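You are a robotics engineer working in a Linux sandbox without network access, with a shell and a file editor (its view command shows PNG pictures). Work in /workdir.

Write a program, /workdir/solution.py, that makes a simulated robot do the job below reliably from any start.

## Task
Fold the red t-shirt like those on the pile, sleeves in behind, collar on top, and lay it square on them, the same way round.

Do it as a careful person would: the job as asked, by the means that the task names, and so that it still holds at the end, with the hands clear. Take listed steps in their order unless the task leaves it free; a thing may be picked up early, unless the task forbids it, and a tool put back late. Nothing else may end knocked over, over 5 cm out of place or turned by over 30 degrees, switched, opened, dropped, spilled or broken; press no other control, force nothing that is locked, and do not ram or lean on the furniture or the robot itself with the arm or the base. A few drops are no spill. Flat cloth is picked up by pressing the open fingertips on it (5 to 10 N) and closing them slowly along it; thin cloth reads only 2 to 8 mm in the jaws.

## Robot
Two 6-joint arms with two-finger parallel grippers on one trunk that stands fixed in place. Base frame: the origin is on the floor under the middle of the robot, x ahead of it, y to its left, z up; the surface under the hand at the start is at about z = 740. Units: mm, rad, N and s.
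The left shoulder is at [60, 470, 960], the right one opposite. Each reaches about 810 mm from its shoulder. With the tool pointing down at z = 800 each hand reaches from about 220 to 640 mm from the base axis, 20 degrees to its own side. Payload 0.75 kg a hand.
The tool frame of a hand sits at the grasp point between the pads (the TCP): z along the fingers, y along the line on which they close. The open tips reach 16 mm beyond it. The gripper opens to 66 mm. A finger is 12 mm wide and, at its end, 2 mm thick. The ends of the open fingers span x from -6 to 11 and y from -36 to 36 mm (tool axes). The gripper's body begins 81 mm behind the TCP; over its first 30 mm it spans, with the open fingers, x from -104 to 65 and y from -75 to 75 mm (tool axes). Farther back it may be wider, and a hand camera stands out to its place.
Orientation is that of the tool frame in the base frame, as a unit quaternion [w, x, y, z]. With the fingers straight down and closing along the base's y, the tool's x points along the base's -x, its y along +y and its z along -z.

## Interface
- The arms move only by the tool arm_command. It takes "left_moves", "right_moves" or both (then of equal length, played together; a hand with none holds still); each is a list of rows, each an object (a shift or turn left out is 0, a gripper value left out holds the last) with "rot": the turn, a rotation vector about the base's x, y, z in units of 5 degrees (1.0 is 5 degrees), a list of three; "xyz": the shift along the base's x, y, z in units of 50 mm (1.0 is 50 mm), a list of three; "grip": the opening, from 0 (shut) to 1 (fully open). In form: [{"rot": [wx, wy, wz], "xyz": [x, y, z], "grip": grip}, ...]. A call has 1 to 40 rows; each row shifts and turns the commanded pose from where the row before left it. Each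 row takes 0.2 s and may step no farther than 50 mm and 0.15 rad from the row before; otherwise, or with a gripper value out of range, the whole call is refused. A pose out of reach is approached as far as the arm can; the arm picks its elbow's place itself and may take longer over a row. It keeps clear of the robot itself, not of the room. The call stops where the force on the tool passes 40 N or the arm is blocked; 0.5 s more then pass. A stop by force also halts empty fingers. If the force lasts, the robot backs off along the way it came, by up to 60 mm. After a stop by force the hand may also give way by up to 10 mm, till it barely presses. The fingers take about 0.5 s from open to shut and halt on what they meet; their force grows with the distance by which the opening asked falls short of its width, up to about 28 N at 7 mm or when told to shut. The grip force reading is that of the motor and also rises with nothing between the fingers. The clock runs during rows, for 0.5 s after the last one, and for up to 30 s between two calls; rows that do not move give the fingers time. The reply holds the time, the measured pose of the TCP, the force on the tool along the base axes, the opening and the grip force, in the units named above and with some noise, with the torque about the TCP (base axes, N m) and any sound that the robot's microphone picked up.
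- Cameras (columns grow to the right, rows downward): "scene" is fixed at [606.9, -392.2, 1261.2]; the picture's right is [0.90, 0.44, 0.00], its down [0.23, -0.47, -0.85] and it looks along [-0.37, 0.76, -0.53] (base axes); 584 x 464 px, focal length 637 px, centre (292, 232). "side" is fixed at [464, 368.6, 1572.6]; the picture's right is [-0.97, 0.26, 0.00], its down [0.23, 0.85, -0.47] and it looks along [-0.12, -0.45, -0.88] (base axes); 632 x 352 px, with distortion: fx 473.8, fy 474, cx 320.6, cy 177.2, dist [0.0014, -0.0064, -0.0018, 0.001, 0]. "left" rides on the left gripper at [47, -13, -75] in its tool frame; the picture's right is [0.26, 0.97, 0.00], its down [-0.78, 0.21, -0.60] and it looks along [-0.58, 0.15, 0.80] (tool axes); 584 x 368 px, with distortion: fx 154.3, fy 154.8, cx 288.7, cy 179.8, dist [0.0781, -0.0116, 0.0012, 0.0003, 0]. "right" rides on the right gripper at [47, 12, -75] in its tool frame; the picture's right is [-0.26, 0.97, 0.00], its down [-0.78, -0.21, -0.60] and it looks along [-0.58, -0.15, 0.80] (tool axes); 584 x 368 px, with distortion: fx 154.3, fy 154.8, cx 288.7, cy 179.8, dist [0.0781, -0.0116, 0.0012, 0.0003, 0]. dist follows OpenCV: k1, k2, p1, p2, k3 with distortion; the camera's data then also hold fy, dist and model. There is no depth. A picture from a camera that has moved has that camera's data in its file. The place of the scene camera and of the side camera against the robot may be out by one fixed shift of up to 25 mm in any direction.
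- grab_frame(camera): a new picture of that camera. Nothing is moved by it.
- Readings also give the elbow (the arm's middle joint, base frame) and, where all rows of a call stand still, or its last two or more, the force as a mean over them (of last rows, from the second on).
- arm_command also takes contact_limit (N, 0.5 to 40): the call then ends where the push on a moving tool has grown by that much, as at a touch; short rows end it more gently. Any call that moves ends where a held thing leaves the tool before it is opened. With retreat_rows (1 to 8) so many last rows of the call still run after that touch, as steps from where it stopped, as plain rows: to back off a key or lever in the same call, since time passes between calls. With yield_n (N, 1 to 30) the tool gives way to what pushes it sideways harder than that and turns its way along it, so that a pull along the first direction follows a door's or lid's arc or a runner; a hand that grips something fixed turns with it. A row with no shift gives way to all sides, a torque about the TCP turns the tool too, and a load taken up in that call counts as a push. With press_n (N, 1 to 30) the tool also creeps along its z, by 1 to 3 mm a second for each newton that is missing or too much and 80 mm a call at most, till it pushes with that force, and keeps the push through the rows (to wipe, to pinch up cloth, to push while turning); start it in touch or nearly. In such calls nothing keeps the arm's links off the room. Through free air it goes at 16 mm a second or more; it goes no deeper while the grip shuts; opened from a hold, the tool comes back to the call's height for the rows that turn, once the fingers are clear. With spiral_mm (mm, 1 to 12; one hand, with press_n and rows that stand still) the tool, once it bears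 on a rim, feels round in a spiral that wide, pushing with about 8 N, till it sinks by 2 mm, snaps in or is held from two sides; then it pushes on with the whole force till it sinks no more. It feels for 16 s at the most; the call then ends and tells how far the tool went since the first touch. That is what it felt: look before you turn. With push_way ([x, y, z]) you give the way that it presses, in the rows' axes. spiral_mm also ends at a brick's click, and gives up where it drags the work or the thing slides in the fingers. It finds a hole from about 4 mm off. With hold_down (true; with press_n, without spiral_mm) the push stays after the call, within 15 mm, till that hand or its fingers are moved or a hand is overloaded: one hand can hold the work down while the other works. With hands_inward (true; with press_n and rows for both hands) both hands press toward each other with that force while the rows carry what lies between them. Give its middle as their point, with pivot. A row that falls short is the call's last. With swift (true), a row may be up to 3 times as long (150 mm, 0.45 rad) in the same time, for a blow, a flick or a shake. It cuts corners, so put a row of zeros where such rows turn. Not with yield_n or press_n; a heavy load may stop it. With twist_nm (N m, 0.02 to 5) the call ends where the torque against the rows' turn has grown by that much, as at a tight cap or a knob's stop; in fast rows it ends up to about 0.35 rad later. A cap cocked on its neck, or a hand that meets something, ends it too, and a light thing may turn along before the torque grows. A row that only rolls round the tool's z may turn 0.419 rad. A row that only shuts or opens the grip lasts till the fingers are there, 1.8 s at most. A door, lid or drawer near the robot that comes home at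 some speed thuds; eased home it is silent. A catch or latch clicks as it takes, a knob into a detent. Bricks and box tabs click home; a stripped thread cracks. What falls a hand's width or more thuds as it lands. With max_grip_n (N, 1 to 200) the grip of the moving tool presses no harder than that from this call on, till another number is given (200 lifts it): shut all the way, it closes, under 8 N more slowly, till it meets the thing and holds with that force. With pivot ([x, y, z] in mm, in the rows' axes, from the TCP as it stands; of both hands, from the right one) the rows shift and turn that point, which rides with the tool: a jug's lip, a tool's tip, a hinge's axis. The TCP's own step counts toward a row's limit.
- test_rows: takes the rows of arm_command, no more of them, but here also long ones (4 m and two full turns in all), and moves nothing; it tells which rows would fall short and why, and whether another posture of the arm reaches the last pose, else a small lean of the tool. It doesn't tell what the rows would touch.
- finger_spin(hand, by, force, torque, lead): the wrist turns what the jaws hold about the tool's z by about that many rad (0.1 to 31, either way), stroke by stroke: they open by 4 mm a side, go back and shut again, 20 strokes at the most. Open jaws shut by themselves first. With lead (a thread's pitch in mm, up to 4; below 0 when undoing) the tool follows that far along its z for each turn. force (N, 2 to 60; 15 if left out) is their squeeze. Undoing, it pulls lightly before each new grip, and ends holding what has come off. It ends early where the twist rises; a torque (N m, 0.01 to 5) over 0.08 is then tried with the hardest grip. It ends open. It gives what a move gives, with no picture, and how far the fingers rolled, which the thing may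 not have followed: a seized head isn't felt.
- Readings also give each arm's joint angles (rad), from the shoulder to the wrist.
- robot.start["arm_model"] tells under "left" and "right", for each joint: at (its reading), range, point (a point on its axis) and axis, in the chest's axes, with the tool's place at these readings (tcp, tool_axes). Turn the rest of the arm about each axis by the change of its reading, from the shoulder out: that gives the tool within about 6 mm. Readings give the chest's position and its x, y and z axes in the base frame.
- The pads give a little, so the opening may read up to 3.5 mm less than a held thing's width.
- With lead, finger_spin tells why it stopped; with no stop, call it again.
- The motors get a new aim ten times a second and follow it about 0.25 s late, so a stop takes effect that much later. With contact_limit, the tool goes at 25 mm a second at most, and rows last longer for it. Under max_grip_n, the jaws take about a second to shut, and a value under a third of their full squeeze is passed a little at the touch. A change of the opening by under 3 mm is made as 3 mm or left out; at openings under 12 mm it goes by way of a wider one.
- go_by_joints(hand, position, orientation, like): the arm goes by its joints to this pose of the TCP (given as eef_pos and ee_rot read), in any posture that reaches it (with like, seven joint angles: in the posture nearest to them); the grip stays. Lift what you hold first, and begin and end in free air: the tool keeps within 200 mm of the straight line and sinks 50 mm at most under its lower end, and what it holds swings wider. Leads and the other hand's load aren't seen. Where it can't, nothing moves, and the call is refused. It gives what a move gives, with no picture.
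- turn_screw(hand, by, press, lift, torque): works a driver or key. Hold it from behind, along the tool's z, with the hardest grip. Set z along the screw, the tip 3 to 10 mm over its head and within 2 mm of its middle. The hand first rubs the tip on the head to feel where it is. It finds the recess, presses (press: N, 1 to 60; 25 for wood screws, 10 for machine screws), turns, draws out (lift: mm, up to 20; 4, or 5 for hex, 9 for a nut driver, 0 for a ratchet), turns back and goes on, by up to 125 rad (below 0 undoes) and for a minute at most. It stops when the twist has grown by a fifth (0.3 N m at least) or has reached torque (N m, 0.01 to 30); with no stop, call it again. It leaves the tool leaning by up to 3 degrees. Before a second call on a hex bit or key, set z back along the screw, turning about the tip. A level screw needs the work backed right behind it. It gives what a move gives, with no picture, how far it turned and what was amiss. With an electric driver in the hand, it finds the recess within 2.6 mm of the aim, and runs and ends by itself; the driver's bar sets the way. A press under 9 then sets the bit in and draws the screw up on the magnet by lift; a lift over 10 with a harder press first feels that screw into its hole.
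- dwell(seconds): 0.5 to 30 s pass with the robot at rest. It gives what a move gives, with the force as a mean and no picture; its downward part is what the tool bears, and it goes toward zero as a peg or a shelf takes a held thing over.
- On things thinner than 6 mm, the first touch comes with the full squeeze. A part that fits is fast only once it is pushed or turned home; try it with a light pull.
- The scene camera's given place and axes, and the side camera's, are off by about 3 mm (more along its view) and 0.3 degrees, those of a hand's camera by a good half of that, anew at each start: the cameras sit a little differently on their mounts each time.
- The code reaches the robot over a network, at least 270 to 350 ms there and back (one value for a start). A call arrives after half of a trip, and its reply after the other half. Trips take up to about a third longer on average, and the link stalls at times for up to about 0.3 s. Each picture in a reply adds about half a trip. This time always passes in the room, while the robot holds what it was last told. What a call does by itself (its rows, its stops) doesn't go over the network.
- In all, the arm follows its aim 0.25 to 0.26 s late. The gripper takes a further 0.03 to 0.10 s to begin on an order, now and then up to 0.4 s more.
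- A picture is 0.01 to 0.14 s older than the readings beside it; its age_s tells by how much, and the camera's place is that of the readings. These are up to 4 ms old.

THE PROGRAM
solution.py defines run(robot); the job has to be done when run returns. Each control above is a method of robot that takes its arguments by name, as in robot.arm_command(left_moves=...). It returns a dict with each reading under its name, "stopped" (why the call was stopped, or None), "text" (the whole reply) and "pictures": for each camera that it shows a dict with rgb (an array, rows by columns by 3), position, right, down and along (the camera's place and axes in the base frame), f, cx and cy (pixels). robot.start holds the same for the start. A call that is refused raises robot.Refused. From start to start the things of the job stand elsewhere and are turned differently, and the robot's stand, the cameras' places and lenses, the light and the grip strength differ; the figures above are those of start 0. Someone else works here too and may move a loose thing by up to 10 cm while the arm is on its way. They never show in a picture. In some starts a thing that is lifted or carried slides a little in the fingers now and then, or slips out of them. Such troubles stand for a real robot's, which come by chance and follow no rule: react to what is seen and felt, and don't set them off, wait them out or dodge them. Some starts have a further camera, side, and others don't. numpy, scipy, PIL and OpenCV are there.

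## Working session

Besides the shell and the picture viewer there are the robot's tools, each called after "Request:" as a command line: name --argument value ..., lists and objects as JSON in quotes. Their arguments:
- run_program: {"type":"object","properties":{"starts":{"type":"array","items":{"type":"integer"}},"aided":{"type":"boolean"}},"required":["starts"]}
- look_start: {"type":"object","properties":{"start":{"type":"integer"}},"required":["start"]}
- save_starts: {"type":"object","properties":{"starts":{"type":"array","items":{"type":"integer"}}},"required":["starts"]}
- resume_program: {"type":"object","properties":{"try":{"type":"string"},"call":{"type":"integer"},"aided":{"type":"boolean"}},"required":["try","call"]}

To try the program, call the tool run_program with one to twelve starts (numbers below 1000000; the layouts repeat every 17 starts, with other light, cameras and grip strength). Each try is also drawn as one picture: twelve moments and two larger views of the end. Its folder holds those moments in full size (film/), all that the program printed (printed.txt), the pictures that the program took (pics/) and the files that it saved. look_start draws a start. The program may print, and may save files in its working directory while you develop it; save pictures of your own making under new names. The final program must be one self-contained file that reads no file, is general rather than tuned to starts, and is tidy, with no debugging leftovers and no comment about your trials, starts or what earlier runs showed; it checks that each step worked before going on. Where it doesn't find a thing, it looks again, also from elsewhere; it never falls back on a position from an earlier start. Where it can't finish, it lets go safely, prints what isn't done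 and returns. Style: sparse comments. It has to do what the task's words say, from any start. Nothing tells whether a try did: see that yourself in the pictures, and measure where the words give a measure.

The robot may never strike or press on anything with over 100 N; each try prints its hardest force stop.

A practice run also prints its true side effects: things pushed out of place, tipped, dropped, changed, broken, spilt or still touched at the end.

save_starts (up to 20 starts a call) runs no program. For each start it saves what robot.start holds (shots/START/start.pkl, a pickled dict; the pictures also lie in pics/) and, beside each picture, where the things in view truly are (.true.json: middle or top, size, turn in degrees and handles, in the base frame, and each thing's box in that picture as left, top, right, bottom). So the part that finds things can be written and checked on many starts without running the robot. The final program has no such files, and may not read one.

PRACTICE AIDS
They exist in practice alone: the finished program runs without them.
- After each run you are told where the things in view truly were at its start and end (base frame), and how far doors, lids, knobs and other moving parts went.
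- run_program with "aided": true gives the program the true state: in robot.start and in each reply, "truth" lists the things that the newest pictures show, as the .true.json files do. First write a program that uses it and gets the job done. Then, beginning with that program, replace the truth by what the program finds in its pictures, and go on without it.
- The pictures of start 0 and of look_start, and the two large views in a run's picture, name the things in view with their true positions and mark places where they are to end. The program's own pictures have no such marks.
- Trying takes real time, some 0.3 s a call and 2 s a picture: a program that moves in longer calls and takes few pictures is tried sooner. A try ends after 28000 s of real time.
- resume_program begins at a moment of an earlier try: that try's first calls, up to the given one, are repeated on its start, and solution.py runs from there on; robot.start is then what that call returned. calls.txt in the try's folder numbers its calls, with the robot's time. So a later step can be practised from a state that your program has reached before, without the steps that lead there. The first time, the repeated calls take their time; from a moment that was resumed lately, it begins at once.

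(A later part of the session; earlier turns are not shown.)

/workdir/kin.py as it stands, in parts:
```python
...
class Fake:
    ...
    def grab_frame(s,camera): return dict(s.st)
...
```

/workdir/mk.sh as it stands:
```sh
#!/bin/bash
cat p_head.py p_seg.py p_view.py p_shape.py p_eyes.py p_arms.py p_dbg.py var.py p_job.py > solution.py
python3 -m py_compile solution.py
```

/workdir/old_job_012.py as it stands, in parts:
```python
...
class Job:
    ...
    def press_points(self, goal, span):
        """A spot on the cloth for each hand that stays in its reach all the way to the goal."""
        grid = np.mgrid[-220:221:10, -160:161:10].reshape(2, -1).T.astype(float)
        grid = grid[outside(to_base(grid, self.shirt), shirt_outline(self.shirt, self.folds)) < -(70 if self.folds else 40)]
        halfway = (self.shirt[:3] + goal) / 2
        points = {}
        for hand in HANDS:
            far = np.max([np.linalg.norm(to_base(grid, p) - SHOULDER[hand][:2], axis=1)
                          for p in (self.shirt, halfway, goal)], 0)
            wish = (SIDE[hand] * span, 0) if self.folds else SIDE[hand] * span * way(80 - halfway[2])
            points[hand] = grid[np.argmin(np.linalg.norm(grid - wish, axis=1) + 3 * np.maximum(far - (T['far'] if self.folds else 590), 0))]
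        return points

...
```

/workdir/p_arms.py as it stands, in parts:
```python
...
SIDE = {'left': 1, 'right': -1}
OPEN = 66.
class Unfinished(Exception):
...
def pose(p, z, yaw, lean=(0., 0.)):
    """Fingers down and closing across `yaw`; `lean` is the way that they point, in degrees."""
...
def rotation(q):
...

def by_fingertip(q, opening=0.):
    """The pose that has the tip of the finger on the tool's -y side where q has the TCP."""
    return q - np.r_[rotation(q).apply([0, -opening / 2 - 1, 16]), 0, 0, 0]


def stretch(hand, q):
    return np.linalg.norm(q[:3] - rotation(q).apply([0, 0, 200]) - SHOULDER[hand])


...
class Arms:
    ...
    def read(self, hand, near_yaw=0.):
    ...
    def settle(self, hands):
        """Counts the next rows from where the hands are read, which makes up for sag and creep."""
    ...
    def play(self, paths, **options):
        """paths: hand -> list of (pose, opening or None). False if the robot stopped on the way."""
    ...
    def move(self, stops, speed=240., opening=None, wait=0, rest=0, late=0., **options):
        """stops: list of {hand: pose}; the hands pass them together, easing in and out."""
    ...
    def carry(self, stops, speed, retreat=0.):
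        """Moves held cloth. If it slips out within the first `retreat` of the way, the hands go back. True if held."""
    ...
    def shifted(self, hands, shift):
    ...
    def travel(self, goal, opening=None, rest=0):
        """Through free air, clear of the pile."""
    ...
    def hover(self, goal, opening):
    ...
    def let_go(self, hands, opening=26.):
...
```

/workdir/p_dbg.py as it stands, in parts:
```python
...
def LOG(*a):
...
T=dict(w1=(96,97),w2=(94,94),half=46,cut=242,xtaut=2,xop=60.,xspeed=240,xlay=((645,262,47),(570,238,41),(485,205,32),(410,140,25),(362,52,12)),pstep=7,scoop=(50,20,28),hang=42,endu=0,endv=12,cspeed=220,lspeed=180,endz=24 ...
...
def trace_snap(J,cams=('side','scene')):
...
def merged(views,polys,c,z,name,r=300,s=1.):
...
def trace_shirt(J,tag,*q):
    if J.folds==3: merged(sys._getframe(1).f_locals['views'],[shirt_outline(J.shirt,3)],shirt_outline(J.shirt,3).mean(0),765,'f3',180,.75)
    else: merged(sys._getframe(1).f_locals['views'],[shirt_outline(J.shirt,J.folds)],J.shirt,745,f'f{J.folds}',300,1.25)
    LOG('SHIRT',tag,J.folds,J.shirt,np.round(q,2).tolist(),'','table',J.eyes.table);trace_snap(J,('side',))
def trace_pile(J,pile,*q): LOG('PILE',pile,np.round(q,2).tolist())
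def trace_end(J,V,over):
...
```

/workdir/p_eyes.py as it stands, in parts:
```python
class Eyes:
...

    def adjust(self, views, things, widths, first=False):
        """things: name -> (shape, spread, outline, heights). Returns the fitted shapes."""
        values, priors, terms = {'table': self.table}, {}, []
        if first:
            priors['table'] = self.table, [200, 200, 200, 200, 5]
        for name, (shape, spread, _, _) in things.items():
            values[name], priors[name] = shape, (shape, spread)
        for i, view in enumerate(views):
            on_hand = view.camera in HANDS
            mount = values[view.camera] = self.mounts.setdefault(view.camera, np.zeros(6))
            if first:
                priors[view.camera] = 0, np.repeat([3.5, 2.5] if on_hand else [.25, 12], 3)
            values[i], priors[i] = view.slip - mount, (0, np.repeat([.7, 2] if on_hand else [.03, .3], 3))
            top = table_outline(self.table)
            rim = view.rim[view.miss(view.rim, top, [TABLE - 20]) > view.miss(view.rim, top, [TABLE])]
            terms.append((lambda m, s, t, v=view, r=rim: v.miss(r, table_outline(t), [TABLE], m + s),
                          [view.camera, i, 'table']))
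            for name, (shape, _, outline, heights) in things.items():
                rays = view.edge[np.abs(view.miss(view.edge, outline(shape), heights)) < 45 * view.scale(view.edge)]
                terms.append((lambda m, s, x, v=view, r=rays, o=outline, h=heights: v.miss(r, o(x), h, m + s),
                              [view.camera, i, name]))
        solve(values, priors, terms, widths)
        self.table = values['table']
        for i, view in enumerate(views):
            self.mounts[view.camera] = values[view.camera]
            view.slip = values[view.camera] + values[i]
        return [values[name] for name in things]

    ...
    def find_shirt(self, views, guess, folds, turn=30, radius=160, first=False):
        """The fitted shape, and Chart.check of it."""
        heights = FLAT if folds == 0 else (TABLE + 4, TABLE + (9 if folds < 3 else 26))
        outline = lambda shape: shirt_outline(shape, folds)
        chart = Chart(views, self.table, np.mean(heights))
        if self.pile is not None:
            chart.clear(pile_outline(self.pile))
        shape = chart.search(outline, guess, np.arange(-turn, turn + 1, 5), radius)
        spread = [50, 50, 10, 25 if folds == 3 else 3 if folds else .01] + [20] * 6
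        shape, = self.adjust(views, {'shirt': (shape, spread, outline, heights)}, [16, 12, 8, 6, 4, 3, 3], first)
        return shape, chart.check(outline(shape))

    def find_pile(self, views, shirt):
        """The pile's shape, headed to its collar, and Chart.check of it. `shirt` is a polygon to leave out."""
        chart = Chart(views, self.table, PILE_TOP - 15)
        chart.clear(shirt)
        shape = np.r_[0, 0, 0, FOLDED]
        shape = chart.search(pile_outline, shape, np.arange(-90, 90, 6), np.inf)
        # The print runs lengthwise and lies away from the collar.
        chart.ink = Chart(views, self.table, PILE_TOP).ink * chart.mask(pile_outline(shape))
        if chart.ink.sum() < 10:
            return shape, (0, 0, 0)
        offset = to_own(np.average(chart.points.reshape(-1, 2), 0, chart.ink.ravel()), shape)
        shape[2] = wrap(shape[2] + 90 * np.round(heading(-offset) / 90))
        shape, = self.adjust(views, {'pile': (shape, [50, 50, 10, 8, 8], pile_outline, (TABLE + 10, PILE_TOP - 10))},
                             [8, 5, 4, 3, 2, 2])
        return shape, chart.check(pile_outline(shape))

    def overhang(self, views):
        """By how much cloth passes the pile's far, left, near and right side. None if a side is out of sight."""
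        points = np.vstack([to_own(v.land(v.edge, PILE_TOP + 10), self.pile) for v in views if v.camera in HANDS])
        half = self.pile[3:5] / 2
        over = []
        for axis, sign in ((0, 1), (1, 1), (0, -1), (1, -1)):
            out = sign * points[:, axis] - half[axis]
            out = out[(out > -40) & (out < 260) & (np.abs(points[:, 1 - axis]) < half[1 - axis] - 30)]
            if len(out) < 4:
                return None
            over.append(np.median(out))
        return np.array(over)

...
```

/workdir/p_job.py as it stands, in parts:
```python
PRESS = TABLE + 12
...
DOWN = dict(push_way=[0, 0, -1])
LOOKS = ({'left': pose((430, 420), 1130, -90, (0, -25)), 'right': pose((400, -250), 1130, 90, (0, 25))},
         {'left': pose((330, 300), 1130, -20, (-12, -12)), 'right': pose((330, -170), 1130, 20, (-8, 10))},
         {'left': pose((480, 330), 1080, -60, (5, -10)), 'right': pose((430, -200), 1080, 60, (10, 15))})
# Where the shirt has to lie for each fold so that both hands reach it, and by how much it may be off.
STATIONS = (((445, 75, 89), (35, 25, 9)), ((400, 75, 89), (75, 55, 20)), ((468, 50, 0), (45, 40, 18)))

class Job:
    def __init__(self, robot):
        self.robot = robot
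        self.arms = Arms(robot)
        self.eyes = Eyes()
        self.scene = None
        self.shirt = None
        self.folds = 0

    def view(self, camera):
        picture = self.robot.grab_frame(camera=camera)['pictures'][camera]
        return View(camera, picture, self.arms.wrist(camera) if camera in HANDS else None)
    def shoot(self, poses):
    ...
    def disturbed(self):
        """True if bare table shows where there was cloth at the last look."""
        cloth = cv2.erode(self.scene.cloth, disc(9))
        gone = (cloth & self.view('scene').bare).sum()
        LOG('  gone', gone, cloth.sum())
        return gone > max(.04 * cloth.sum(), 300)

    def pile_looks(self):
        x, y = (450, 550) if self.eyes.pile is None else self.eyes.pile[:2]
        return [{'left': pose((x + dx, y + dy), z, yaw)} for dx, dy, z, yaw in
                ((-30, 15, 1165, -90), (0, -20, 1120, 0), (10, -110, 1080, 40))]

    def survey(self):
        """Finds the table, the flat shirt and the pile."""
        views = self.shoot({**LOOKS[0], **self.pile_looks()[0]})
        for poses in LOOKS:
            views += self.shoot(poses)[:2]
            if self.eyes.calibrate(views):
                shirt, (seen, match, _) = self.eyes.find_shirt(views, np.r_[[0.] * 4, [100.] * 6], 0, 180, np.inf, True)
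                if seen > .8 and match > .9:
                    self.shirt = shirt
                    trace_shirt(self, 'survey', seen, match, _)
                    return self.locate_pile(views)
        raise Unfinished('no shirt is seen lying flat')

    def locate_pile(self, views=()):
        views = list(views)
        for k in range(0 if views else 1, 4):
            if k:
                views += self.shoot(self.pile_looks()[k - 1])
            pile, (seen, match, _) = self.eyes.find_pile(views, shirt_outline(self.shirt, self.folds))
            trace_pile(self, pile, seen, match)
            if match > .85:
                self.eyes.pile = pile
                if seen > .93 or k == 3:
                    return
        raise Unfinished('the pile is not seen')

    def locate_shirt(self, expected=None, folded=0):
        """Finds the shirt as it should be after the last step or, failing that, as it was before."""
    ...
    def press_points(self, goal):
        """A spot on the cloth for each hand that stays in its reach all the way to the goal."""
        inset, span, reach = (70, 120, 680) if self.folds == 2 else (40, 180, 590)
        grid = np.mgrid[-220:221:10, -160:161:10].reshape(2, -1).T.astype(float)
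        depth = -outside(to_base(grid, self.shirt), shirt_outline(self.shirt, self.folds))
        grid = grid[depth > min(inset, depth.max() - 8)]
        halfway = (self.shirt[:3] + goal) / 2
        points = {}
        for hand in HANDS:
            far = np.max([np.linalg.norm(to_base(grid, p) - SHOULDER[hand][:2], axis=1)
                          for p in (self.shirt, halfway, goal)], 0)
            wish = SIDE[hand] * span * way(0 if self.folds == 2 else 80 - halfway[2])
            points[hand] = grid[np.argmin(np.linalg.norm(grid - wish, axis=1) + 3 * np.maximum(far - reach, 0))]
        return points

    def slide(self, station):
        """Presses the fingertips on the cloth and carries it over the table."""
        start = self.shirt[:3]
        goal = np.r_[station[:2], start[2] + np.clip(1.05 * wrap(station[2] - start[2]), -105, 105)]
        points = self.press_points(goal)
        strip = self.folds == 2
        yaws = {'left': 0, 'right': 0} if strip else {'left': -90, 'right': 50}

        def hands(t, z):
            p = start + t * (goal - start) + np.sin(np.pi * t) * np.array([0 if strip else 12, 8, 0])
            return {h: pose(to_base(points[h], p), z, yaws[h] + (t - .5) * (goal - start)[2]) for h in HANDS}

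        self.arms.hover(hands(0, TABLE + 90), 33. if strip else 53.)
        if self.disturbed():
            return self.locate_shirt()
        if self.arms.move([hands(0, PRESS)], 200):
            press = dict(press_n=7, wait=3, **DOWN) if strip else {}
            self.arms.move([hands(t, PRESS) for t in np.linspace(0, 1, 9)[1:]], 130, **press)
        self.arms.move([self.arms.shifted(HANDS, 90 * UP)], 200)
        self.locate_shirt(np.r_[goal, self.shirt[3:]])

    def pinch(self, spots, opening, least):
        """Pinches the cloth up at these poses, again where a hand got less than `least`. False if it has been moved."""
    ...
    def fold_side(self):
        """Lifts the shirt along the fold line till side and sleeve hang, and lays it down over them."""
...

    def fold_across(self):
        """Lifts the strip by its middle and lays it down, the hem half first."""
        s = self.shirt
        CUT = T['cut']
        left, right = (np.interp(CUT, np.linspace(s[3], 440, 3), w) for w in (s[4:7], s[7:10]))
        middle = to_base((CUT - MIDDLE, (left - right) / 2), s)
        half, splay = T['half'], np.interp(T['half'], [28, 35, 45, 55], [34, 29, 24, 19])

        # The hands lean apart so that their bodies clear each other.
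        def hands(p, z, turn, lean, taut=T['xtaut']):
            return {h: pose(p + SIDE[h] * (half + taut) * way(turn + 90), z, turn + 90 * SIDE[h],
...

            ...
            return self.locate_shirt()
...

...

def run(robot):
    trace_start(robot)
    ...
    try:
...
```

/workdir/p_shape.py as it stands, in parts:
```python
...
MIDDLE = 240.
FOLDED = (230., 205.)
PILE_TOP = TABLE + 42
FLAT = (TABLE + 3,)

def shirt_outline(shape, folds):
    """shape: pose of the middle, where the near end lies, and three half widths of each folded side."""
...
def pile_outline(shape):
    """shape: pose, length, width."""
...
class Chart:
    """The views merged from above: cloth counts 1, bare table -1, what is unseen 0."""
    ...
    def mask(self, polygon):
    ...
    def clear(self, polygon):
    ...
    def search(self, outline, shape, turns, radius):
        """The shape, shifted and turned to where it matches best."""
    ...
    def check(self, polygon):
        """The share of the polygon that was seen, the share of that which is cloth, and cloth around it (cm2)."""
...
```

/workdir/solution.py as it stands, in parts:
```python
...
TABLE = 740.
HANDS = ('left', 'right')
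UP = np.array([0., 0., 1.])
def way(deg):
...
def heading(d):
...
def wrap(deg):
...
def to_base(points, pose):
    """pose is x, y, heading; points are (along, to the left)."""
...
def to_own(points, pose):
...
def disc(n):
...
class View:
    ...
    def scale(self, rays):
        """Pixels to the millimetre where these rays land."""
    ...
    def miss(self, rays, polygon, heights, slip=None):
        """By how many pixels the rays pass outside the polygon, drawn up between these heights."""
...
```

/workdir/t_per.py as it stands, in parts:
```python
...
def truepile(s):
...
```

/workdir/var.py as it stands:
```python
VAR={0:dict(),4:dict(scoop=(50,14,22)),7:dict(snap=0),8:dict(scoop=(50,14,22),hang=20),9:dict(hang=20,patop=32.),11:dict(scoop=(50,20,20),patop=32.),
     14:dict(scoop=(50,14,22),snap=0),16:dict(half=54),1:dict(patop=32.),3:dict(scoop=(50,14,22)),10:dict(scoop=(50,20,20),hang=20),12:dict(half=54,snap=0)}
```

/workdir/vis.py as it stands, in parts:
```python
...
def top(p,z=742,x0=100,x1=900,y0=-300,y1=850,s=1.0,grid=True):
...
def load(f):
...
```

```bash
cd /workdir; cp p_eyes.py old_eyes_019.py; python3 - <<'EOF'
import re
s=open('p_eyes.py').read()
s=s.replace('''    def adjust(self, views, things, widths, first=False):
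        """things: name -> (shape, spread, outline, heights). Returns the fitted shapes."""''','''    def adjust(self, views, things, widths, first=False, other=None):
        """things: name -> (shape, spread, outline, heights). Edges nearer to `other` are left out. Returns the shapes."""''')
s=s.replace('''                rays = view.edge[np.abs(view.miss(view.edge, outline(shape), heights)) < 45 * view.scale(view.edge)]
''','''                limit = 45 * view.scale(view.edge)
                if other:
                    limit = np.minimum(limit, np.abs(view.miss(view.edge, *other)))
                rays = view.edge[np.abs(view.miss(view.edge, outline(shape), heights)) < limit]
''')
s=s.replace('''        heights = FLAT if folds == 0 else (TABLE + 4, TABLE + (9 if folds < 3 else 26))
        outline = lambda shape: shirt_outline(shape, folds)
        chart = Chart(views, self.table, np.mean(heights))
        if self.pile is not None:
            chart.clear(pile_outline(self.pile))
        shape = chart.search(outline, guess, np.arange(-turn, turn + 1, 5), radius)
        spread = [50, 50, 10, 25 if folds == 3 else 3 if folds else .01] + [20] * 6
        shape, = self.adjust(views, {'shirt': (shape, spread, outline, heights)}, [16, 12, 8, 6, 4, 3, 3], first)
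''','''        heights = (TABLE + 4, TABLE + 9) if folds else FLAT
        outline = lambda shape: shirt_outline(shape, folds)
        chart = Chart(views, self.table, np.mean(heights))
        pile = None if self.pile is None else (pile_outline(self.pile), PILE_SIDES)
        if pile:
            chart.clear(pile_outline(self.pile + np.r_[0, 0, 0, 20, 20]))
        shape = chart.search(outline, guess, np.arange(-turn, turn + 1, 5), radius)
        spread = [50, 50, 10, 3 if folds else .01] + [20] * 6
        shape, = self.adjust(views, {'shirt': (shape, spread, outline, heights)}, [16, 12, 8, 6, 4, 3, 3], first, pile)
''')
a=s.index('    def find_pile');b=s.index('    def overhang')
s=s[:a]+'''    def find_pile(self, views, shirt):
        """The pile's shape, headed to its collar, and Chart.check of it. `shirt` is its polygon, or None if it is on top."""
        heights = PILE_SIDES if shirt is not None else (PILE_SIDES[0], PILE_TOP + 15)
        chart = Chart(views, self.table, heights[1] - 5)
        if shirt is not None:
            chart.clear(shirt)
        if self.pile is not None:
            shape = chart.search(pile_outline, np.r_[self.pile[:3], FOLDED], np.arange(-36, 37, 4), 400)
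        else:
            shape = chart.search(pile_outline, np.r_[0, 0, 0, FOLDED], np.arange(-90, 90, 6), np.inf)
            # The print runs lengthwise and lies away from the collar.
            ink = Chart(views, self.table, PILE_TOP).ink * chart.mask(pile_outline(shape))
            if ink.sum() < 10:
                return shape, (0, 0, 0)
            offset = to_own(np.average(chart.points.reshape(-1, 2), 0, ink.ravel()), shape)
            shape[2] = wrap(shape[2] + 90 * np.round(heading(-offset) / 90))
        shape, = self.adjust(views, {'pile': (shape, [50, 50, 10, 8, 8], pile_outline, heights)}, [8, 5, 4, 3, 2, 2],
                             other=None if shirt is None else (shirt, FLAT))
        return shape, chart.check(pile_outline(shape))

'''+s[b:]
open('p_eyes.py','w').write(s)
s=open('p_shape.py').read()
s=s.replace("FLAT = (TABLE + 3,)","PILE_SIDES = (TABLE + 10, PILE_TOP - 10)\nFLAT = (TABLE + 3,)")
open('p_shape.py','w').write(s)

s=open('p_job.py').read()
s=s.replace('''((468, 50, 0), (45, 40, 18)))''','''((455, -72, 0), (35, 18, 8)))
# Where both hands reach over the pile.
BENCH = np.array([350., 182., -3.])''')
s=s.replace('''        self.folds = 0

    def view''','''        self.folds = 0
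        self.home = None

    def view''')
s=s.replace('''        """True if bare table shows where there was cloth at the last look."""
        cloth = cv2.erode(self.scene.cloth, disc(9))
        gone = (cloth & self.view('scene').bare).sum()
        LOG('  gone', gone, cloth.sum())
        return gone > max(.04 * cloth.sum(), 300)
''','''        """True if cloth and bare table have changed places since the last look."""
        then, now = self.scene, self.view('scene')
        cloth = cv2.erode(then.cloth, disc(9))
        changed = (cloth & now.bare).sum() + (cv2.erode(then.bare & cv2.erode(1 - then.cloth, disc(9)), disc(5)) & now.cloth).sum()
        LOG('  gone', (cloth & now.bare).sum(), changed, cloth.sum())
        return changed > max(.04 * cloth.sum(), 500)
''')
s=s.replace('''        return [{'left': pose((x + dx, y + dy), z, yaw)} for dx, dy, z, yaw in
                ((-30, 15, 1165, -90), (0, -20, 1120, 0), (10, -110, 1080, 40))]
''','''        right = {'right': LOOKS[0]['right']} if y < 300 else {}
        return [{'left': pose((x + dx, y + dy), z, yaw), **right} for dx, dy, z, yaw in
                ((-30, 15, 1165, -90), (0, -20, 1120, 0), (10, -110 if y > 300 else 40, 1080, 40))]
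''')
s=s.replace("self.shoot({**LOOKS[0], **self.pile_looks()[0]})","self.shoot({**LOOKS[0], **self.pile_looks()[0]})")
s=s.replace('''            pile, (seen, match, _) = self.eyes.find_pile(views, shirt_outline(self.shirt, self.folds))
            trace_pile(self, pile, seen, match)
''','''            shirt = shirt_outline(self.shirt, self.folds) if self.folds < 3 else None
            pile, (seen, match, _) = self.eyes.find_pile(views, shirt)
            trace_pile(self, pile, views, seen, match)
''')
s=s.replace('''            wish = SIDE[hand] * span * way(0 if self.folds == 2 else 80 - halfway[2])
''','''            wish = SIDE[hand] * span * way(90 - halfway[2] if self.folds == 2 else 80 - halfway[2])
            if self.folds == 2:
                wish = SIDE[hand] * span * np.array([1 if abs(halfway[2]) > 20 else -1, 0])
''').replace("way(90 - halfway[2] if self.folds == 2 else 80 - halfway[2])","way(80 - halfway[2])")
s=s.replace('''        points = self.press_points(goal)
        strip = self.folds == 2
''','''        strip = self.folds == 2
        if strip and abs(start[2]) > 40:
            goal[1] += 85
        points = self.press_points(goal)
''')
a=s.index('    def fold_across');b=s.index('def run(robot)')
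s=s[:a]+'''    def draw_out(self):
        """Draws the pile away from what stands behind it, by the open fingertips on its top."""
        arms, pile = self.arms, self.eyes.pile
        point, shift = to_base((0, T['dragv']), pile), np.array([0, min(440 - pile[1], -30)])
        hand = lambda p, z: {'left': pose(p, PILE_TOP + z, pile[2] - 90)}
        arms.hover(hand(point, 70), OPEN)
        if not self.disturbed():
            self.home = pile[:3]
            arms.move([hand(point, 8)], 100)
            arms.move([hand(point + shift, 8)], 60, wait=10, rest=2, press_n=T['dragn'], **DOWN)
            arms.move([arms.shifted(['left'], 80 * UP)])
            self.eyes.pile = pile + np.r_[shift, 0, 0, 0]
        self.locate_pile()

    def shove(self, side, goal):
        """Pushes the pile toward the goal by two fingertips at its foot; `side` is the way of the push in its axes."""
        arms, pile = self.arms, self.eyes.pile
        limit = to_own(goal[:2], pile[:3] + (0, 0, side))[0] / T['curve']
        turn = np.clip(wrap(goal[2] - pile[2]), -limit, limit)
        chord = pile[:3] + (0, 0, side + turn / 2)
        ahead, aside = to_own(goal[:2], chord)
        # The pile follows only a gentle arc, in which its middle swings outward.
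        aside = np.clip(aside, -T['axle'] * turn - T['slip'] * ahead, -T['axle'] * turn + T['slip'] * ahead)
        place = lambda t: np.r_[to_base((t * ahead, t * aside - np.radians(turn) * ahead * t * (1 - t) / 2), chord),
                                pile[2] + t * turn]
        lean = 0 if self.folds < 3 else T['lean'][side % 180 > 0]

        def hand(t, gap, z=T['tipz']):
            p = place(t)
            push = way(p[2] + side)
            behind = T['reach'][side % 180 > 0] + gap
            return {'left': by_fingertips(pose(p[:2] - behind * push, TABLE + z, p[2] - side % 180, lean * push))}

        arms.hover(hand(0, 32, 105), OPEN)
        if not self.disturbed():
            if arms.move([hand(0, 32)], 150):
                arms.settle(['left'])
                arms.move([hand(t, 0) for t in np.linspace(0, 1, 9)], T['pspeed'], rest=2)
            trace_push(self, place(1))
            arms.move([arms.shifted(['left'], np.r_[-20 * way(place(1)[2] + side), z]) for z in (3, 110)], 150)
            self.eyes.pile = np.r_[place(1), pile[3:]]
        self.locate_pile()

    def steer(self, goal, side, short=0., least=8.):
        """One push that makes up the pile's offset from the goal along `side`, if there is one."""
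        offset = to_own(self.eyes.pile[:2], goal)
        target = -short * way(side) if side % 180 else np.array([0, offset[1]])
        if (target - offset) @ way(side) > least:
            self.shove(side, np.r_[to_base(target, goal), goal[2]])

    def fetch_pile(self):
        """Brings the pile beside the strip."""
        self.locate_pile()
        if self.eyes.pile[1] > 475:
            self.draw_out()
            if self.eyes.pile[1] > 475:
                return
        pile = self.eyes.pile
        if pile[1] > 330 and T['flush']:
            self.shove(90, np.r_[to_base((0, 20), pile), pile[2]])
        self.steer(BENCH, 180, least=30)
        self.steer(BENCH, -90)
        self.steer(BENCH, 180, least=15)
        self.locate_shirt()

    def return_pile(self):
        self.steer(self.home, 90, short=30)
        for _ in range(2):
            if self.eyes.pile[0] > 400:
                self.steer(self.home, 0)
            if self.eyes.pile[0] < 450:
                self.steer(self.home, 180)
            self.steer(self.home, 90)
        off = self.eyes.pile[:3] - self.home
        LOG('HOME', self.home, off)
        if np.linalg.norm(off[:2]) > 35 or abs(wrap(off[2])) > 15:
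            raise Unfinished('the pile is not back in its place')

    def fold_onto_pile(self):
        """Lifts the strip by its middle and lays it down on the pile, the hem half first."""
        s, pile = self.shirt, self.eyes.pile
        CUT = T['cut']
        left, right = (np.interp(CUT, np.linspace(s[3], 440, 3), w) for w in (s[4:7], s[7:10]))
        middle = to_base((CUT - MIDDLE, (left - right) / 2), s)
        half, splay = T['half'], np.interp(T['half'], [28, 35, 45, 55], [34, 29, 24, 19])

        # The hands lean apart so that their bodies clear each other.
        def hands(p, z, turn, lean, taut=T['xtaut']):
            return {h: pose(p + SIDE[h] * (half + taut) * way(turn + 90), z, turn + 90 * SIDE[h],
                            lean * way(turn) - SIDE[h] * splay * way(turn + 90)) for h in HANDS}

        if not self.pinch(hands(middle, PRESS, s[2], 0, 0), T['xop'], 3.7):
            self.locate_pile()
            return self.locate_shirt()
        lay = [hands(to_base((u + T['du'], T['dv']), pile), PILE_TOP + z, pile[2], lean) for u, z, lean in T['xlay']]
        lift = [hands(middle + (12, 0), TABLE + 120, s[2], 8), hands(middle + (35, 5), TABLE + 270, s[2] / 2, 18),
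                hands(middle + (45, 50), PILE_TOP + T['xlay'][0][1], pile[2], 22), lay[0]]
        held = self.arms.carry(lift, 220, retreat=1)
        if held:
            if T['snap']:
                trace_snap(self, ('scene', 'side'))
            self.arms.carry(lay[1:], T['xspeed'])
        self.arms.let_go(HANDS)
        if held:
            self.folds = 3
        else:
            self.locate_shirt()

    def pat(self):
        pile = self.eyes.pile
        for u in T['pats']:
            above, on = ({'left': pose(to_base((u, 0), pile), PILE_TOP + z, pile[2])} for z in (95, T['patz']))
            self.arms.travel(above, T['patop'])
            self.arms.move([on], 150)
            self.arms.play({'left': [(on['left'], w) for w in np.linspace(T['patop'], OPEN, 7)[1:]]})
        self.arms.move([above])

    def inspect(self):
        views = self.shoot(self.pile_looks()[0])
        trace_end(self, views, self.eyes.overhang(views))
        return views

    def work(self):
        self.survey()
        for _ in range(16):
            station, slack = np.array(STATIONS[self.folds], float)
            off = self.shirt[:3] - station
            if self.home is None and (np.abs(np.r_[off[:2], wrap(off[2])]) > slack).any():
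                self.slide(station)
            elif self.folds < 2:
                self.fold_side()
            elif self.eyes.pile[1] > BENCH[1] + 25:
                self.fetch_pile()
            else:
                self.fold_onto_pile()
            if self.folds == 3:
                break
        else:
            raise Unfinished('the shirt is not folded')
        views = self.inspect()
        if T['pats']:
            self.pat()
            views = self.inspect()
        self.locate_pile(views)
        self.return_pile()
        self.inspect()


'''+s[b:]
open('p_job.py','w').write(s)

s=open('p_arms.py').read()
a=s.index('def by_fingertip');b=s.index('def stretch')
s=s[:a]+'''def by_fingertips(q):
    """The pose that has the fingertips where q has the TCP."""
    return q - np.r_[rotation(q).apply([0, 0, 16]), 0, 0, 0]


'''+s[b:]
open('p_arms.py','w').write(s)

s=open('p_dbg.py').read()
s=re.sub(r"T=dict\(.*\)\n","""T=dict(w1=(92,95),w2=(91,93),half=46,cut=242,xtaut=2,xop=60.,xspeed=240,xlay=((155,262,25),(117,238,25),(34,205,22),(-42,140,16),(-91,52,8)),du=0,dv=0,pstep=7,snap=1,pats=(),patz=20,patop=20.,back1=150,over1=45,over2=0,
       dragv=-55,dragn=16,curve=5.,axle=1.7,slip=.2,lean=(10,18),tipz=10,reach=(126,112),pspeed=100,flush=1)
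""",s,1)
s=s.replace("def trace_pile(J,pile,*q): LOG('PILE',pile,np.round(q,2).tolist())","""def truth_piles(J):
    out={}
    for c in ('side','scene'):
        if c not in J.robot.start['pictures'] or len(out)==2: continue
        for t in J.robot.grab_frame(camera=c).get('truth') or []:
            if t['name'].startswith('folded'): out['top' if t['centre'][2]>762 else 'bot']=[*t['centre'][:2],t['yaw']+90]
    return out
def trace_pile(J,pile,views,*q):
    LOG('PILE',pile,np.round(q,2).tolist(),'truth',truth_piles(J));merged(views[:1],[pile_outline(pile)],pile,780,'pile',180,1.)
def trace_push(J,p): LOG('PUSHED',p)""")
s=s.replace("""    if J.folds==3: merged(sys._getframe(1).f_locals['views'],[shirt_outline(J.shirt,3)],shirt_outline(J.shirt,3).mean(0),765,'f3',180,.75)
    else: merged""","    merged")
open('p_dbg.py','w').write(s)
EOF
echo 'VAR={}' > var.py; ./mk.sh
cat > dry.py <<'EOF'
"kinematic dry run with ideal perception"
import sys,kin,pickle,importlib.util,numpy as np,io,contextlib
sp=importlib.util.spec_from_file_location('s','solution.py');m=importlib.util.module_from_spec(sp);sp.loader.exec_module(m)
from t_per import truepile
n=int(sys.argv[1]);st=pickle.load(open(f'shots/{n}/start.pkl','rb'));st['stopped']=None
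for h in m.HANDS: st[h+'_gripper_width']=8.
F=kin.Fake(st);pl=truepile(n)[0] if n!=13 else np.array([470,555,15.])
m.LOG=lambda *a:print(*[str(x)[:110] for x in a]) if a and ('t=' in str(a[0]) or a[0] in('PILE','HOME')) else None
m.View=lambda *a:None
F.grab_frame=lambda camera:{'pictures':{camera:None}}
S0=np.array(eval(sys.argv[2]) if len(sys.argv)>2 else [492,129,10.])
E=m.Eyes;E.calibrate=lambda s,v:setattr(s,"table",np.array([185,873,-199,738,0.])) or True;E.register=lambda s,v:None
E.find_shirt=lambda s,v,g,f,*a:(np.r_[S0,g[3:]] if len(a)==3 else g.copy(),(1,1,0))
E.find_pile=lambda s,v,sh:(np.r_[pl,230,205] if s.pile is None else s.pile,(1,1,0))
E.overhang=lambda s,v:np.zeros(4);E.stray=lambda s,v:0;m.Job.disturbed=lambda s:False
m.run(F)
EOF
python3 dry.py 5 | awk '/slide/{c++} c>3' | cut -c1-150
```

```text
  slide        t=66.5 real=1  | l [384.4 181.6 752. ] e[-0.  0.  0.] Fz -0.5 w 8.0 0.2 | r [406.3 -47.6 752. ]
   [left] rows 19 ikerr 0.0 dq 0.23 clear 44 reach 592 q4 -0.00..0.00 q5 0.77..1.30 q6 -0.12..1.58 
   [right] rows 19 ikerr 0.0 dq 0.15 clear 52 reach 564 q4 0.00..0.00 q5 1.01..1.18 q6 0.03..1.91 
  slide        t=71.1 real=1  | l [565.4  14.  752. ] e[-0.  -0.1  0. ] Fz -0.5 w 8.0 0.2 | r [335.4  22.7 752
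   [left] rows 5 ikerr 0.0 dq 0.05 clear 51 reach 590 q4 -0.00..-0.00 q5 0.83..0.95 q6 -0.12..-0.12 
   [right] rows 5 ikerr 0.0 dq 0.06 clear 56 reach 570 q4 0.00..0.00 q5 1.19..1.37 q6 1.91..1.91 
  slide        t=73.0 real=1  | l [565.4  14.  842. ] e[0. 0. 0.] Fz -0.5 w 8.0 0.2 | r [335.4  22.7 842. ] e[
   [left] rows 24 ikerr 0.0 dq 0.16 clear 144 reach 591 q4 -0.00..0.44 q5 0.89..1.78 q6 -1.58..-0.12 
   [right] rows 24 ikerr 0.0 dq 0.18 clear 102 reach 572 q4 0.00..0.40 q5 1.25..1.58 q6 -1.15..1.91 
  shoot        t=78.6 real=1  | l [ 430.  420. 1130.] e[0. 0. 0.] Fz -0.5 w 8.0 0.2 | r [ 400. -250. 1130.] e[
   [left] rows 15 ikerr 0.0 dq 0.22 clear 87 reach 531 q4 0.00..0.43 q5 1.16..1.75 q6 -1.53..0.98 
   [right] rows 15 ikerr 0.0 dq 0.17 clear 115 reach 590 q4 0.00..0.40 q5 0.93..1.55 q6 -1.12..0.80 
  hover        t=82.5 real=1  | l [335.4  22.8 830. ] e[0.  0.1 0. ] Fz -0.5 w 8.0 0.2 | r [553.9  -5.  830. ]
   [left] rows 4 ikerr 0.0 dq 0.06 clear 78 reach 529 q4 0.00..0.00 q5 1.03..1.17 q6 0.97..0.97 
   [right] rows 4 ikerr 0.0 dq 0.06 clear 39 reach 591 q4 0.00..0.00 q5 0.85..0.93 q6 0.80..0.80 
  slide        t=84.1 real=1  | l [335.4  22.7 752. ] e[ 0. -0.  0.] Fz -0.5 w 8.0 0.2 | r [553.8  -5.1 752. ]
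   [left] rows 9 ikerr 0.0 dq 0.21 clear 76 reach 591 q4 0.00..0.00 q5 1.03..1.29 q6 0.97..1.14 
   [right] rows 9 ikerr 0.0 dq 0.07 clear 39 reach 591 q4 0.00..0.00 q5 0.85..1.14 q6 0.62..0.80 
  slide        t=86.8 real=1  | l [335.  -72.5 752. ] e[-0. -0.  0.] Fz -0.5 w 8.0 0.2 | r [555.  -81.6 752. ]
   [left] rows 5 ikerr 0.0 dq 0.05 clear 82 reach 590 q4 0.00..0.00 q5 1.25..1.35 q6 1.14..1.14 
   [right] rows 5 ikerr 0.0 dq 0.05 clear 75 reach 591 q4 0.00..0.00 q5 1.14..1.24 q6 0.62..0.62 
  slide        t=88.6 real=1  | l [335.  -72.5 842. ] e[0. 0. 0.] Fz -0.5 w 8.0 0.2 | r [555.  -81.6 842. ] e[
   [left] rows 19 ikerr 0.0 dq 0.25 clear 89 reach 591 q4 0.00..0.44 q5 1.12..1.78 q6 -1.58..1.14 
   [right] rows 19 ikerr 0.0 dq 0.15 clear 167 reach 591 q4 0.00..0.40 q5 1.19..1.58 q6 -1.15..0.62 
  shoot        t=93.3 real=1  | l [ 430.  420. 1130.] e[0. 0. 0.] Fz -0.5 w 8.0 0.2 | r [ 400. -250. 1130.] e[
   [left] rows 10 ikerr 0.0 dq 0.16 clear 105 reach 587 q4 -0.00..0.42 q5 1.80..2.08 q6 -1.81..-1.58 
  shoot        t=96.1 real=1  | l [ 473.  570. 1165.] e[0. 0. 0.] Fz -0.5 w 8.0 0.2
PILE [503. 555.  20. 230. 205.] [1, 1] truth {}
   [left] rows 9 ikerr 0.0 dq 0.19 clear 106 reach 580 q4 -0.00..-0.00 q5 1.08..2.02 q6 -1.79..-1.29 
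  hover        t=98.8 real=1  | l [521.8 503.3 852. ] e[-0. -0.  0.] Fz -0.5 w 8.0 0.2
   [left] rows 6 ikerr 0.0 dq 0.04 clear 116 reach 471 q4 -0.00..-0.00 q5 0.93..1.07 q6 -1.29..-1.29 
  draw_out     t=100.8 real=1  | l [521.8 503.3 790. ] e[-0. -0.  0.] Fz -0.5 w 8.0 0.2
   [left] rows 24 ikerr 0.0 dq 0.02 clear 116 reach 470 q4 -0.00..-0.00 q5 0.93..0.94 q6 -1.29..-1.05 
  draw_out     t=106.5 real=1  | l [521.8 388.3 790. ] e[-0. -0.  0.] Fz -0.5 w 8.0 0.2
   [left] rows 4 ikerr 0.0 dq 0.08 clear 126 reach 482 q4 -0.00..-0.00 q5 0.97..1.14 q6 -1.05..-1.05 
  draw_out     t=108.1 real=1  | l [521.8 388.3 870. ] e[0. 0. 0.] Fz -0.5 w 8.0 0.2
   [left] rows 13 ikerr 0.0 dq 0.16 clear 207 reach 579 q4 -0.00..-0.00 q5 1.17..2.04 q6 -1.54..-1.06 
  shoot        t=111.6 real=1  | l [ 473.  455. 1165.] e[0. 0. 0.] Fz -0.5 w 8.0 0.2
PILE [503. 440.  20. 230. 205.] [1, 1] truth {}
   [left] rows 10 ikerr 0.0 dq 0.13 clear 187 reach 574 q4 -0.00..-0.00 q5 1.25..2.00 q6 -1.51..-0.90 
  hover        t=114.4 real=1  | l [552.3 304.7 861. ] e[0. 0. 0.] Fz -0.5 w 8.0 0.2
   [left] rows 6 ikerr 0.0 dq 0.05 clear 92 reach 528 q4 -0.00..-0.00 q5 1.04..1.23 q6 -0.90..-0.90 
  shove        t=116.5 real=1  | l [552.3 304.7 766. ] e[0. 0. 0.] Fz -0.5 w 8.0 0.2
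   [left] rows 7 ikerr 0.0 dq 0.06 clear 92 reach 517 q4 -0.00..-0.00 q5 0.94..1.03 q6 -0.98..-0.90 
  shove        t=118.7 real=1  | l [534.4 353.5 766. ] e[-0.1 -0.   0. ] Fz -0.5 w 8.0 0.2
   [left] rows 7 ikerr 0.0 dq 0.06 clear 93 reach 513 q4 -0.00..-0.00 q5 0.96..1.23 q6 -0.97..-0.95 
  shove        t=121.0 real=1  | l [541.3 334.7 876. ] e[-0.  -0.1  0. ] Fz -0.5 w 8.0 0.2
   [left] rows 13 ikerr 0.0 dq 0.14 clear 201 reach 573 q4 -0.00..-0.00 q5 1.25..2.02 q6 -1.58..-0.97 
  shoot        t=124.4 real=1  | l [ 466.1  473.8 1165. ] e[-0.1  0.   0. ] Fz -0.5 w 8.0 0.2
PILE [496.2 458.8  20.  230.  205. ] [1, 1] truth {}
   [left] rows 16 ikerr 0.0 dq 0.13 clear 82 reach 591 q4 -0.00..0.00 q5 1.49..2.00 q6 -1.55..0.28 
  hover        t=128.5 real=1  | l [644.6 512.8 861. ] e[-0. -0.  0.] Fz -0.5 w 8.0 0.2
   [left] rows 6 ikerr 0.0 dq 0.05 clear 79 reach 591 q4 0.00..0.00 q5 1.32..1.49 q6 0.27..0.28 
  shove        t=130.5 real=1  | l [644.6 512.8 766. ] e[-0. -0.  0.] Fz -0.5 w 8.0 0.2
   [left] rows 13 ikerr 0.0 dq 0.15 clear 84 reach 582 q4 0.00..0.00 q5 0.82..1.29 q6 0.06..0.28 
  shove        t=134.0 real=1  | l [496.6 420.  766. ] e[0.1 0.  0. ] Fz -0.5 w 8.0 0.2
   [left] rows 7 ikerr 0.0 dq 0.07 clear 93 reach 474 q4 0.00..0.00 q5 0.83..1.14 q6 0.06..0.06 
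  shove        t=136.2 real=1  | l [516.5 419.  876. ] e[-0.   0.1  0. ] Fz -0.5 w 8.0 0.2
   [left] rows 17 ikerr 0.0 dq 0.14 clear 203 reach 493 q4 -0.00..0.00 q5 1.15..1.91 q6 -1.47..0.02 
  shoot        t=140.5 real=1  | l [ 340.7  441.6 1165. ] e[-0.  0.  0.] Fz -0.5 w 8.0 0.2
PILE [370.7 426.6  -3.  230.  205. ] [1, 1] truth {}
   [left] rows 9 ikerr 0.0 dq 0.15 clear 101 reach 485 q4 -0.00..-0.00 q5 0.89..1.87 q6 -1.93..-1.49 
  hover        t=143.1 real=1  | l [378.3 570.4 861. ] e[0.1 0.  0. ] Fz -0.5 w 8.0 0.2
   [left] rows 6 ikerr 0.0 dq 0.08 clear 92 reach 347 q4 -0.00..-0.00 q5 0.59..0.87 q6 -1.93..-1.93 
  shove        t=145.2 real=1  | l [378.2 570.4 766. ] e[-0.  0.  0.] Fz -0.5 w 8.0 0.2
   [left] rows 18 ikerr 0.0 dq 0.06 clear 92 reach 344 q4 -0.00..-0.00 q5 0.54..0.61 q6 -1.91..-1.09 
  shove        t=149.6 real=1  | l [355.9 293.8 766. ] e[ 0. -0.  0.] Fz -0.5 w 8.0 0.2
   [left] rows 7 ikerr 0.0 dq 0.08 clear 93 reach 355 q4 -0.00..-0.00 q5 0.60..0.95 q6 -1.14..-1.10 
  shove        t=151.9 real=1  | l [356.9 313.8 876. ] e[-0. -0.  0.] Fz -0.5 w 8.0 0.2
   [left] rows 13 ikerr 0.0 dq 0.20 clear 134 reach 553 q4 -0.00..-0.00 q5 0.98..1.97 q6 -1.12..-0.76 
   [right] rows 13 ikerr 0.0 dq 0.00 clear 333 reach 507 q4 0.40..0.40 q5 1.58..1.58 q6 -1.15..-1.15 
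  shoot        t=155.3 real=1  | l [ 320.  197. 1165.] e[ 0. -0.  0.] Fz -0.5 w 8.0 0.2 | r [ 400. -250. 1130.
PILE [350. 182.  -3. 230. 205.] [1, 1] truth {}
   [left] rows 12 ikerr 0.0 dq 0.16 clear 214 reach 548 q4 0.01..0.44 q5 1.74..1.94 q6 -1.58..-0.79 
   [right] rows 12 ikerr 0.0 dq 0.00 clear 333 reach 507 q4 0.40..0.40 q5 1.58..1.58 q6 -1.15..-1.15 
  shoot        t=158.6 real=1  | l [ 430.  420. 1130.] e[0. 0. 0.] Fz -0.5 w 8.0 0.2 | r [ 400. -250. 1130.] e
   [left] rows 26 ikerr 0.0 dq 0.17 clear 118 reach 578 q4 0.32..0.44 q5 1.05..1.76 q6 -1.54..2.27 
   [right] rows 26 ikerr 0.0 dq 0.13 clear 118 reach 506 q4 0.39..0.46 q5 0.84..1.57 q6 -1.12..1.90 
  hover        t=164.6 real=1  | l [456.8 -25.2 827. ] e[-0.  0.  0.] Fz -0.5 w 8.0 0.2 | r [ 457.2 -117.2  82
   [left] rows 4 ikerr 0.0 dq 0.05 clear 43 reach 576 q4 0.32..0.35 q5 0.93..1.04 q6 2.21..2.26 
   [right] rows 4 ikerr 0.0 dq 0.06 clear 43 reach 484 q4 0.47..0.54 q5 0.70..0.82 q6 1.78..1.88 
  pinch        t=166.3 real=1  | l [456.8 -25.3 752. ] e[-0.  -0.1  0. ] Fz -0.5 w 8.0 0.2 | r [ 457.2 -117.3 
   [left] rows 7 ikerr 0.0 dq 0.00 clear 41 reach 575 q4 0.35..0.35 q5 0.92..0.93 q6 2.21..2.21 
   [right] rows 7 ikerr 0.0 dq 0.00 clear 41 reach 483 q4 0.54..0.54 q5 0.69..0.70 q6 1.78..1.78 
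  pinch        t=168.5 real=1  | l [456.8 -25.3 750.6] e[-0.  -0.1  0. ] Fz -0.5 w 8.0 0.2 | r [ 457.2 -117.3 
   [left] rows 14 ikerr 0.0 dq 0.21 clear 51 reach 589 q4 0.05..0.34 q5 0.90..1.16 q6 1.83..2.40 
   [right] rows 14 ikerr 19.2 dq 0.48 clear 51 reach 606 q4 -0.18..0.53 q5 0.70..1.14 q6 1.79..2.63 !!!!
  fold_onto_pile t=172.2 real=1  | l [ 507.3  221.9 1044. ] e[0.  0.1 0. ] Fz -0.5 w 8.0 0.2 | r [ 502.3  126.
   [left] rows 9 ikerr 0.0 dq 0.18 clear 23 reach 464 q4 0.27..0.76 q5 0.34..0.87 q6 1.54..1.92 
   [right] rows 9 ikerr 12.8 dq 0.11 clear 23 reach 601 q4 -0.24..-0.04 q5 0.84..1.03 q6 2.65..2.92 !!!!
  fold_onto_pile t=174.8 real=1  | l [261.7 234.7 834. ] e[0.1 0.  0. ] Fz -0.5 w 8.0 0.2 | r [256.6 138.9 834
   [left] rows 3 ikerr 0.0 dq 0.00 clear 24 reach 243 q4 0.76..0.76 q5 0.34..0.34 q6 1.54..1.55 
   [right] rows 3 ikerr 0.0 dq 0.00 clear 24 reach 559 q4 -0.04..-0.04 q5 0.84..0.84 q6 2.91..2.91 
  let_go       t=176.3 real=1  | l [261.7 234.7 835. ] e[0.1 0.  0. ] Fz -0.5 w 8.0 0.2 | r [256.6 138.9 835. 
   [left] rows 4 ikerr 0.0 dq 0.16 clear 33 reach 268 q4 0.42..0.69 q5 0.37..0.60 q6 1.62..1.92 
   [right] rows 4 ikerr 0.0 dq 0.07 clear 33 reach 570 q4 -0.04..-0.04 q5 0.86..1.01 q6 2.90..2.91 
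  let_go       t=177.9 real=1  | l [261.7 234.7 905. ] e[0.1 0.  0. ] Fz -0.5 w 8.0 0.2 | r [256.6 138.9 905. 
   [left] rows 29 ikerr 0.0 dq 0.13 clear 97 reach 553 q4 -0.00..0.41 q5 0.62..1.97 q6 -0.76..1.90 
   [right] rows 29 ikerr 0.0 dq 0.18 clear 96 reach 567 q4 -0.03..0.40 q5 0.94..1.58 q6 -1.15..2.86 
  shoot        t=184.6 real=1  | l [ 320.  197. 1165.] e[ 0. -0.  0.] Fz -0.5 w 8.0 0.2 | r [ 400. -250. 1130.
PILE [350. 182.  -3. 230. 205.] [1, 1] truth {}
   [left] rows 10 ikerr 0.0 dq 0.14 clear 81 reach 578 q4 -0.17..-0.01 q5 1.64..1.94 q6 -0.75..-0.56 
  hover        t=187.4 real=1  | l [342.2  33.3 860.2] e[-0.  0. -0.] Fz -0.5 w 8.0 0.2
   [left] rows 6 ikerr 0.0 dq 0.05 clear 68 reach 577 q4 -0.17..-0.17 q5 1.49..1.67 q6 -0.56..-0.53 
  shove        t=189.5 real=1  | l [342.2  33.3 765.2] e[-0.  0. -0.] Fz -0.5 w 8.0 0.2
   [left] rows 24 ikerr 0.0 dq 0.11 clear 68 reach 567 q4 -0.30..-0.17 q5 0.97..1.47 q6 -0.72..-0.53 
  shove        t=195.1 real=1  | l [444.5 400.6 765.3] e[-0.  -0.1  0.1] Fz -0.5 w 8.0 0.2
   [left] rows 7 ikerr 0.0 dq 0.06 clear 69 reach 450 q4 -0.30..-0.25 q5 0.99..1.28 q6 -0.78..-0.71 
  shove        t=197.4 real=1  | l [451.4 381.8 875.3] e[ 0.  -0.1  0.1] Fz -0.5 w 8.0 0.2
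   [left] rows 13 ikerr 0.0 dq 0.14 clear 149 reach 516 q4 -0.25..-0.00 q5 1.29..1.91 q6 -1.75..-0.81 
  shoot        t=200.8 real=1  | l [ 374.6  525.5 1165. ] e[ 0.1 -0.1  0. ] Fz -0.5 w 8.0 0.2
PILE [404.5 510.6  20.  230.  205. ] [1, 1] truth {}
   [left] rows 16 ikerr 0.0 dq 0.20 clear 84 reach 510 q4 -0.13..-0.00 q5 0.68..1.89 q6 -1.71..0.61 
  hover        t=204.9 real=1  | l [253.5 455.5 860.8] e[ 0.1 -0.1  0. ] Fz -0.5 w 8.0 0.2
   [left] rows 6 ikerr 0.0 dq 0.23 clear 1 reach 187 q4 -0.70..-0.14 q5 0.13..0.65 q6 0.62..1.19 !!!!
  shove        t=206.9 real=1  | l [253.4 455.6 765.7] e[-0.   0.  -0.1] Fz -0.5 w 8.0 0.2
   [left] rows 11 ikerr 0.0 dq 0.17 clear 1 reach 293 q4 -0.65..-0.15 q5 0.14..0.33 q6 0.41..1.14 !!!!
  shove        t=210.0 real=1  | l [384.8 503.4 765.8] e[0. 0. 0.] Fz -0.5 w 8.0 0.2
   [left] rows 7 ikerr 0.0 dq 0.10 clear 81 reach 296 q4 -0.16..-0.08 q5 0.32..0.72 q6 0.35..0.44 
  shove        t=212.2 real=1  | l [366.  496.5 875.8] e[ 0. -0.  0.] Fz -0.5 w 8.0 0.2
   [left] rows 20 ikerr 0.0 dq 0.18 clear 103 reach 588 q4 -0.07..-0.00 q5 0.74..2.08 q6 -1.79..0.30 
  shoot        t=217.1 real=1  | l [ 475.8  562.4 1165. ] e[ 0. -0.  0.] Fz -0.5 w 8.0 0.2
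PILE [505.8 547.4  20.  230.  205. ] [1, 1] truth {}
   [left] rows 10 ikerr 0.0 dq 0.15 clear 117 reach 582 q4 -0.26..-0.01 q5 1.44..2.04 q6 -1.77..-0.94 
  hover        t=219.9 real=1  | l [556.7 407.4 860.3] e[-0.  -0.   0.1] Fz -0.5 w 8.0 0.2
   [left] rows 6 ikerr 0.0 dq 0.05 clear 68 reach 538 q4 -0.28..-0.27 q5 1.24..1.43 q6 -0.93..-0.88 
  shove        t=222.0 real=1  | l [556.7 407.5 765.2] e[-0.   0.1 -0. ] Fz -0.5 w 8.0 0.2
   [left] rows 7 ikerr 0.0 dq 0.04 clear 68 reach 530 q4 -0.30..-0.28 q5 1.16..1.24 q6 -0.92..-0.88 
  shove        t=224.2 real=1  | l [543.  445.1 765.2] e[ 0. -0. -0.] Fz -0.5 w 8.0 0.2
   [left] rows 7 ikerr 0.0 dq 0.06 clear 69 reach 532 q4 -0.29..-0.27 q5 1.18..1.44 q6 -0.97..-0.90 
  shove        t=226.5 real=1  | l [549.8 426.3 875.2] e[-0. -0. -0.] Fz -0.5 w 8.0 0.2
   [left] rows 13 ikerr 0.0 dq 0.16 clear 105 reach 587 q4 -0.26..-0.00 q5 1.44..2.08 q6 -1.81..-0.99 
  shoot        t=229.9 real=1  | l [ 473.  570. 1165.] e[0. 0. 0.] Fz -0.5 w 8.0 0.2
PILE [503. 555.  20. 230. 205.] [1, 1] truth {}
HOME [503. 555.  20.] [0. 0. 0.]
   [left] rows 7 ikerr 0.0 dq 0.00 clear 105 reach 587 q4 -0.00..-0.00 q5 2.08..2.08 q6 -1.81..-1.81 
  shoot        t=232.2 real=1  | l [ 473.  570. 1165.] e[0. 0. 0.] Fz -0.5 w 8.0 0.2<stdin>:267: DeprecationWarning: 'count' is passed as positional argument
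```

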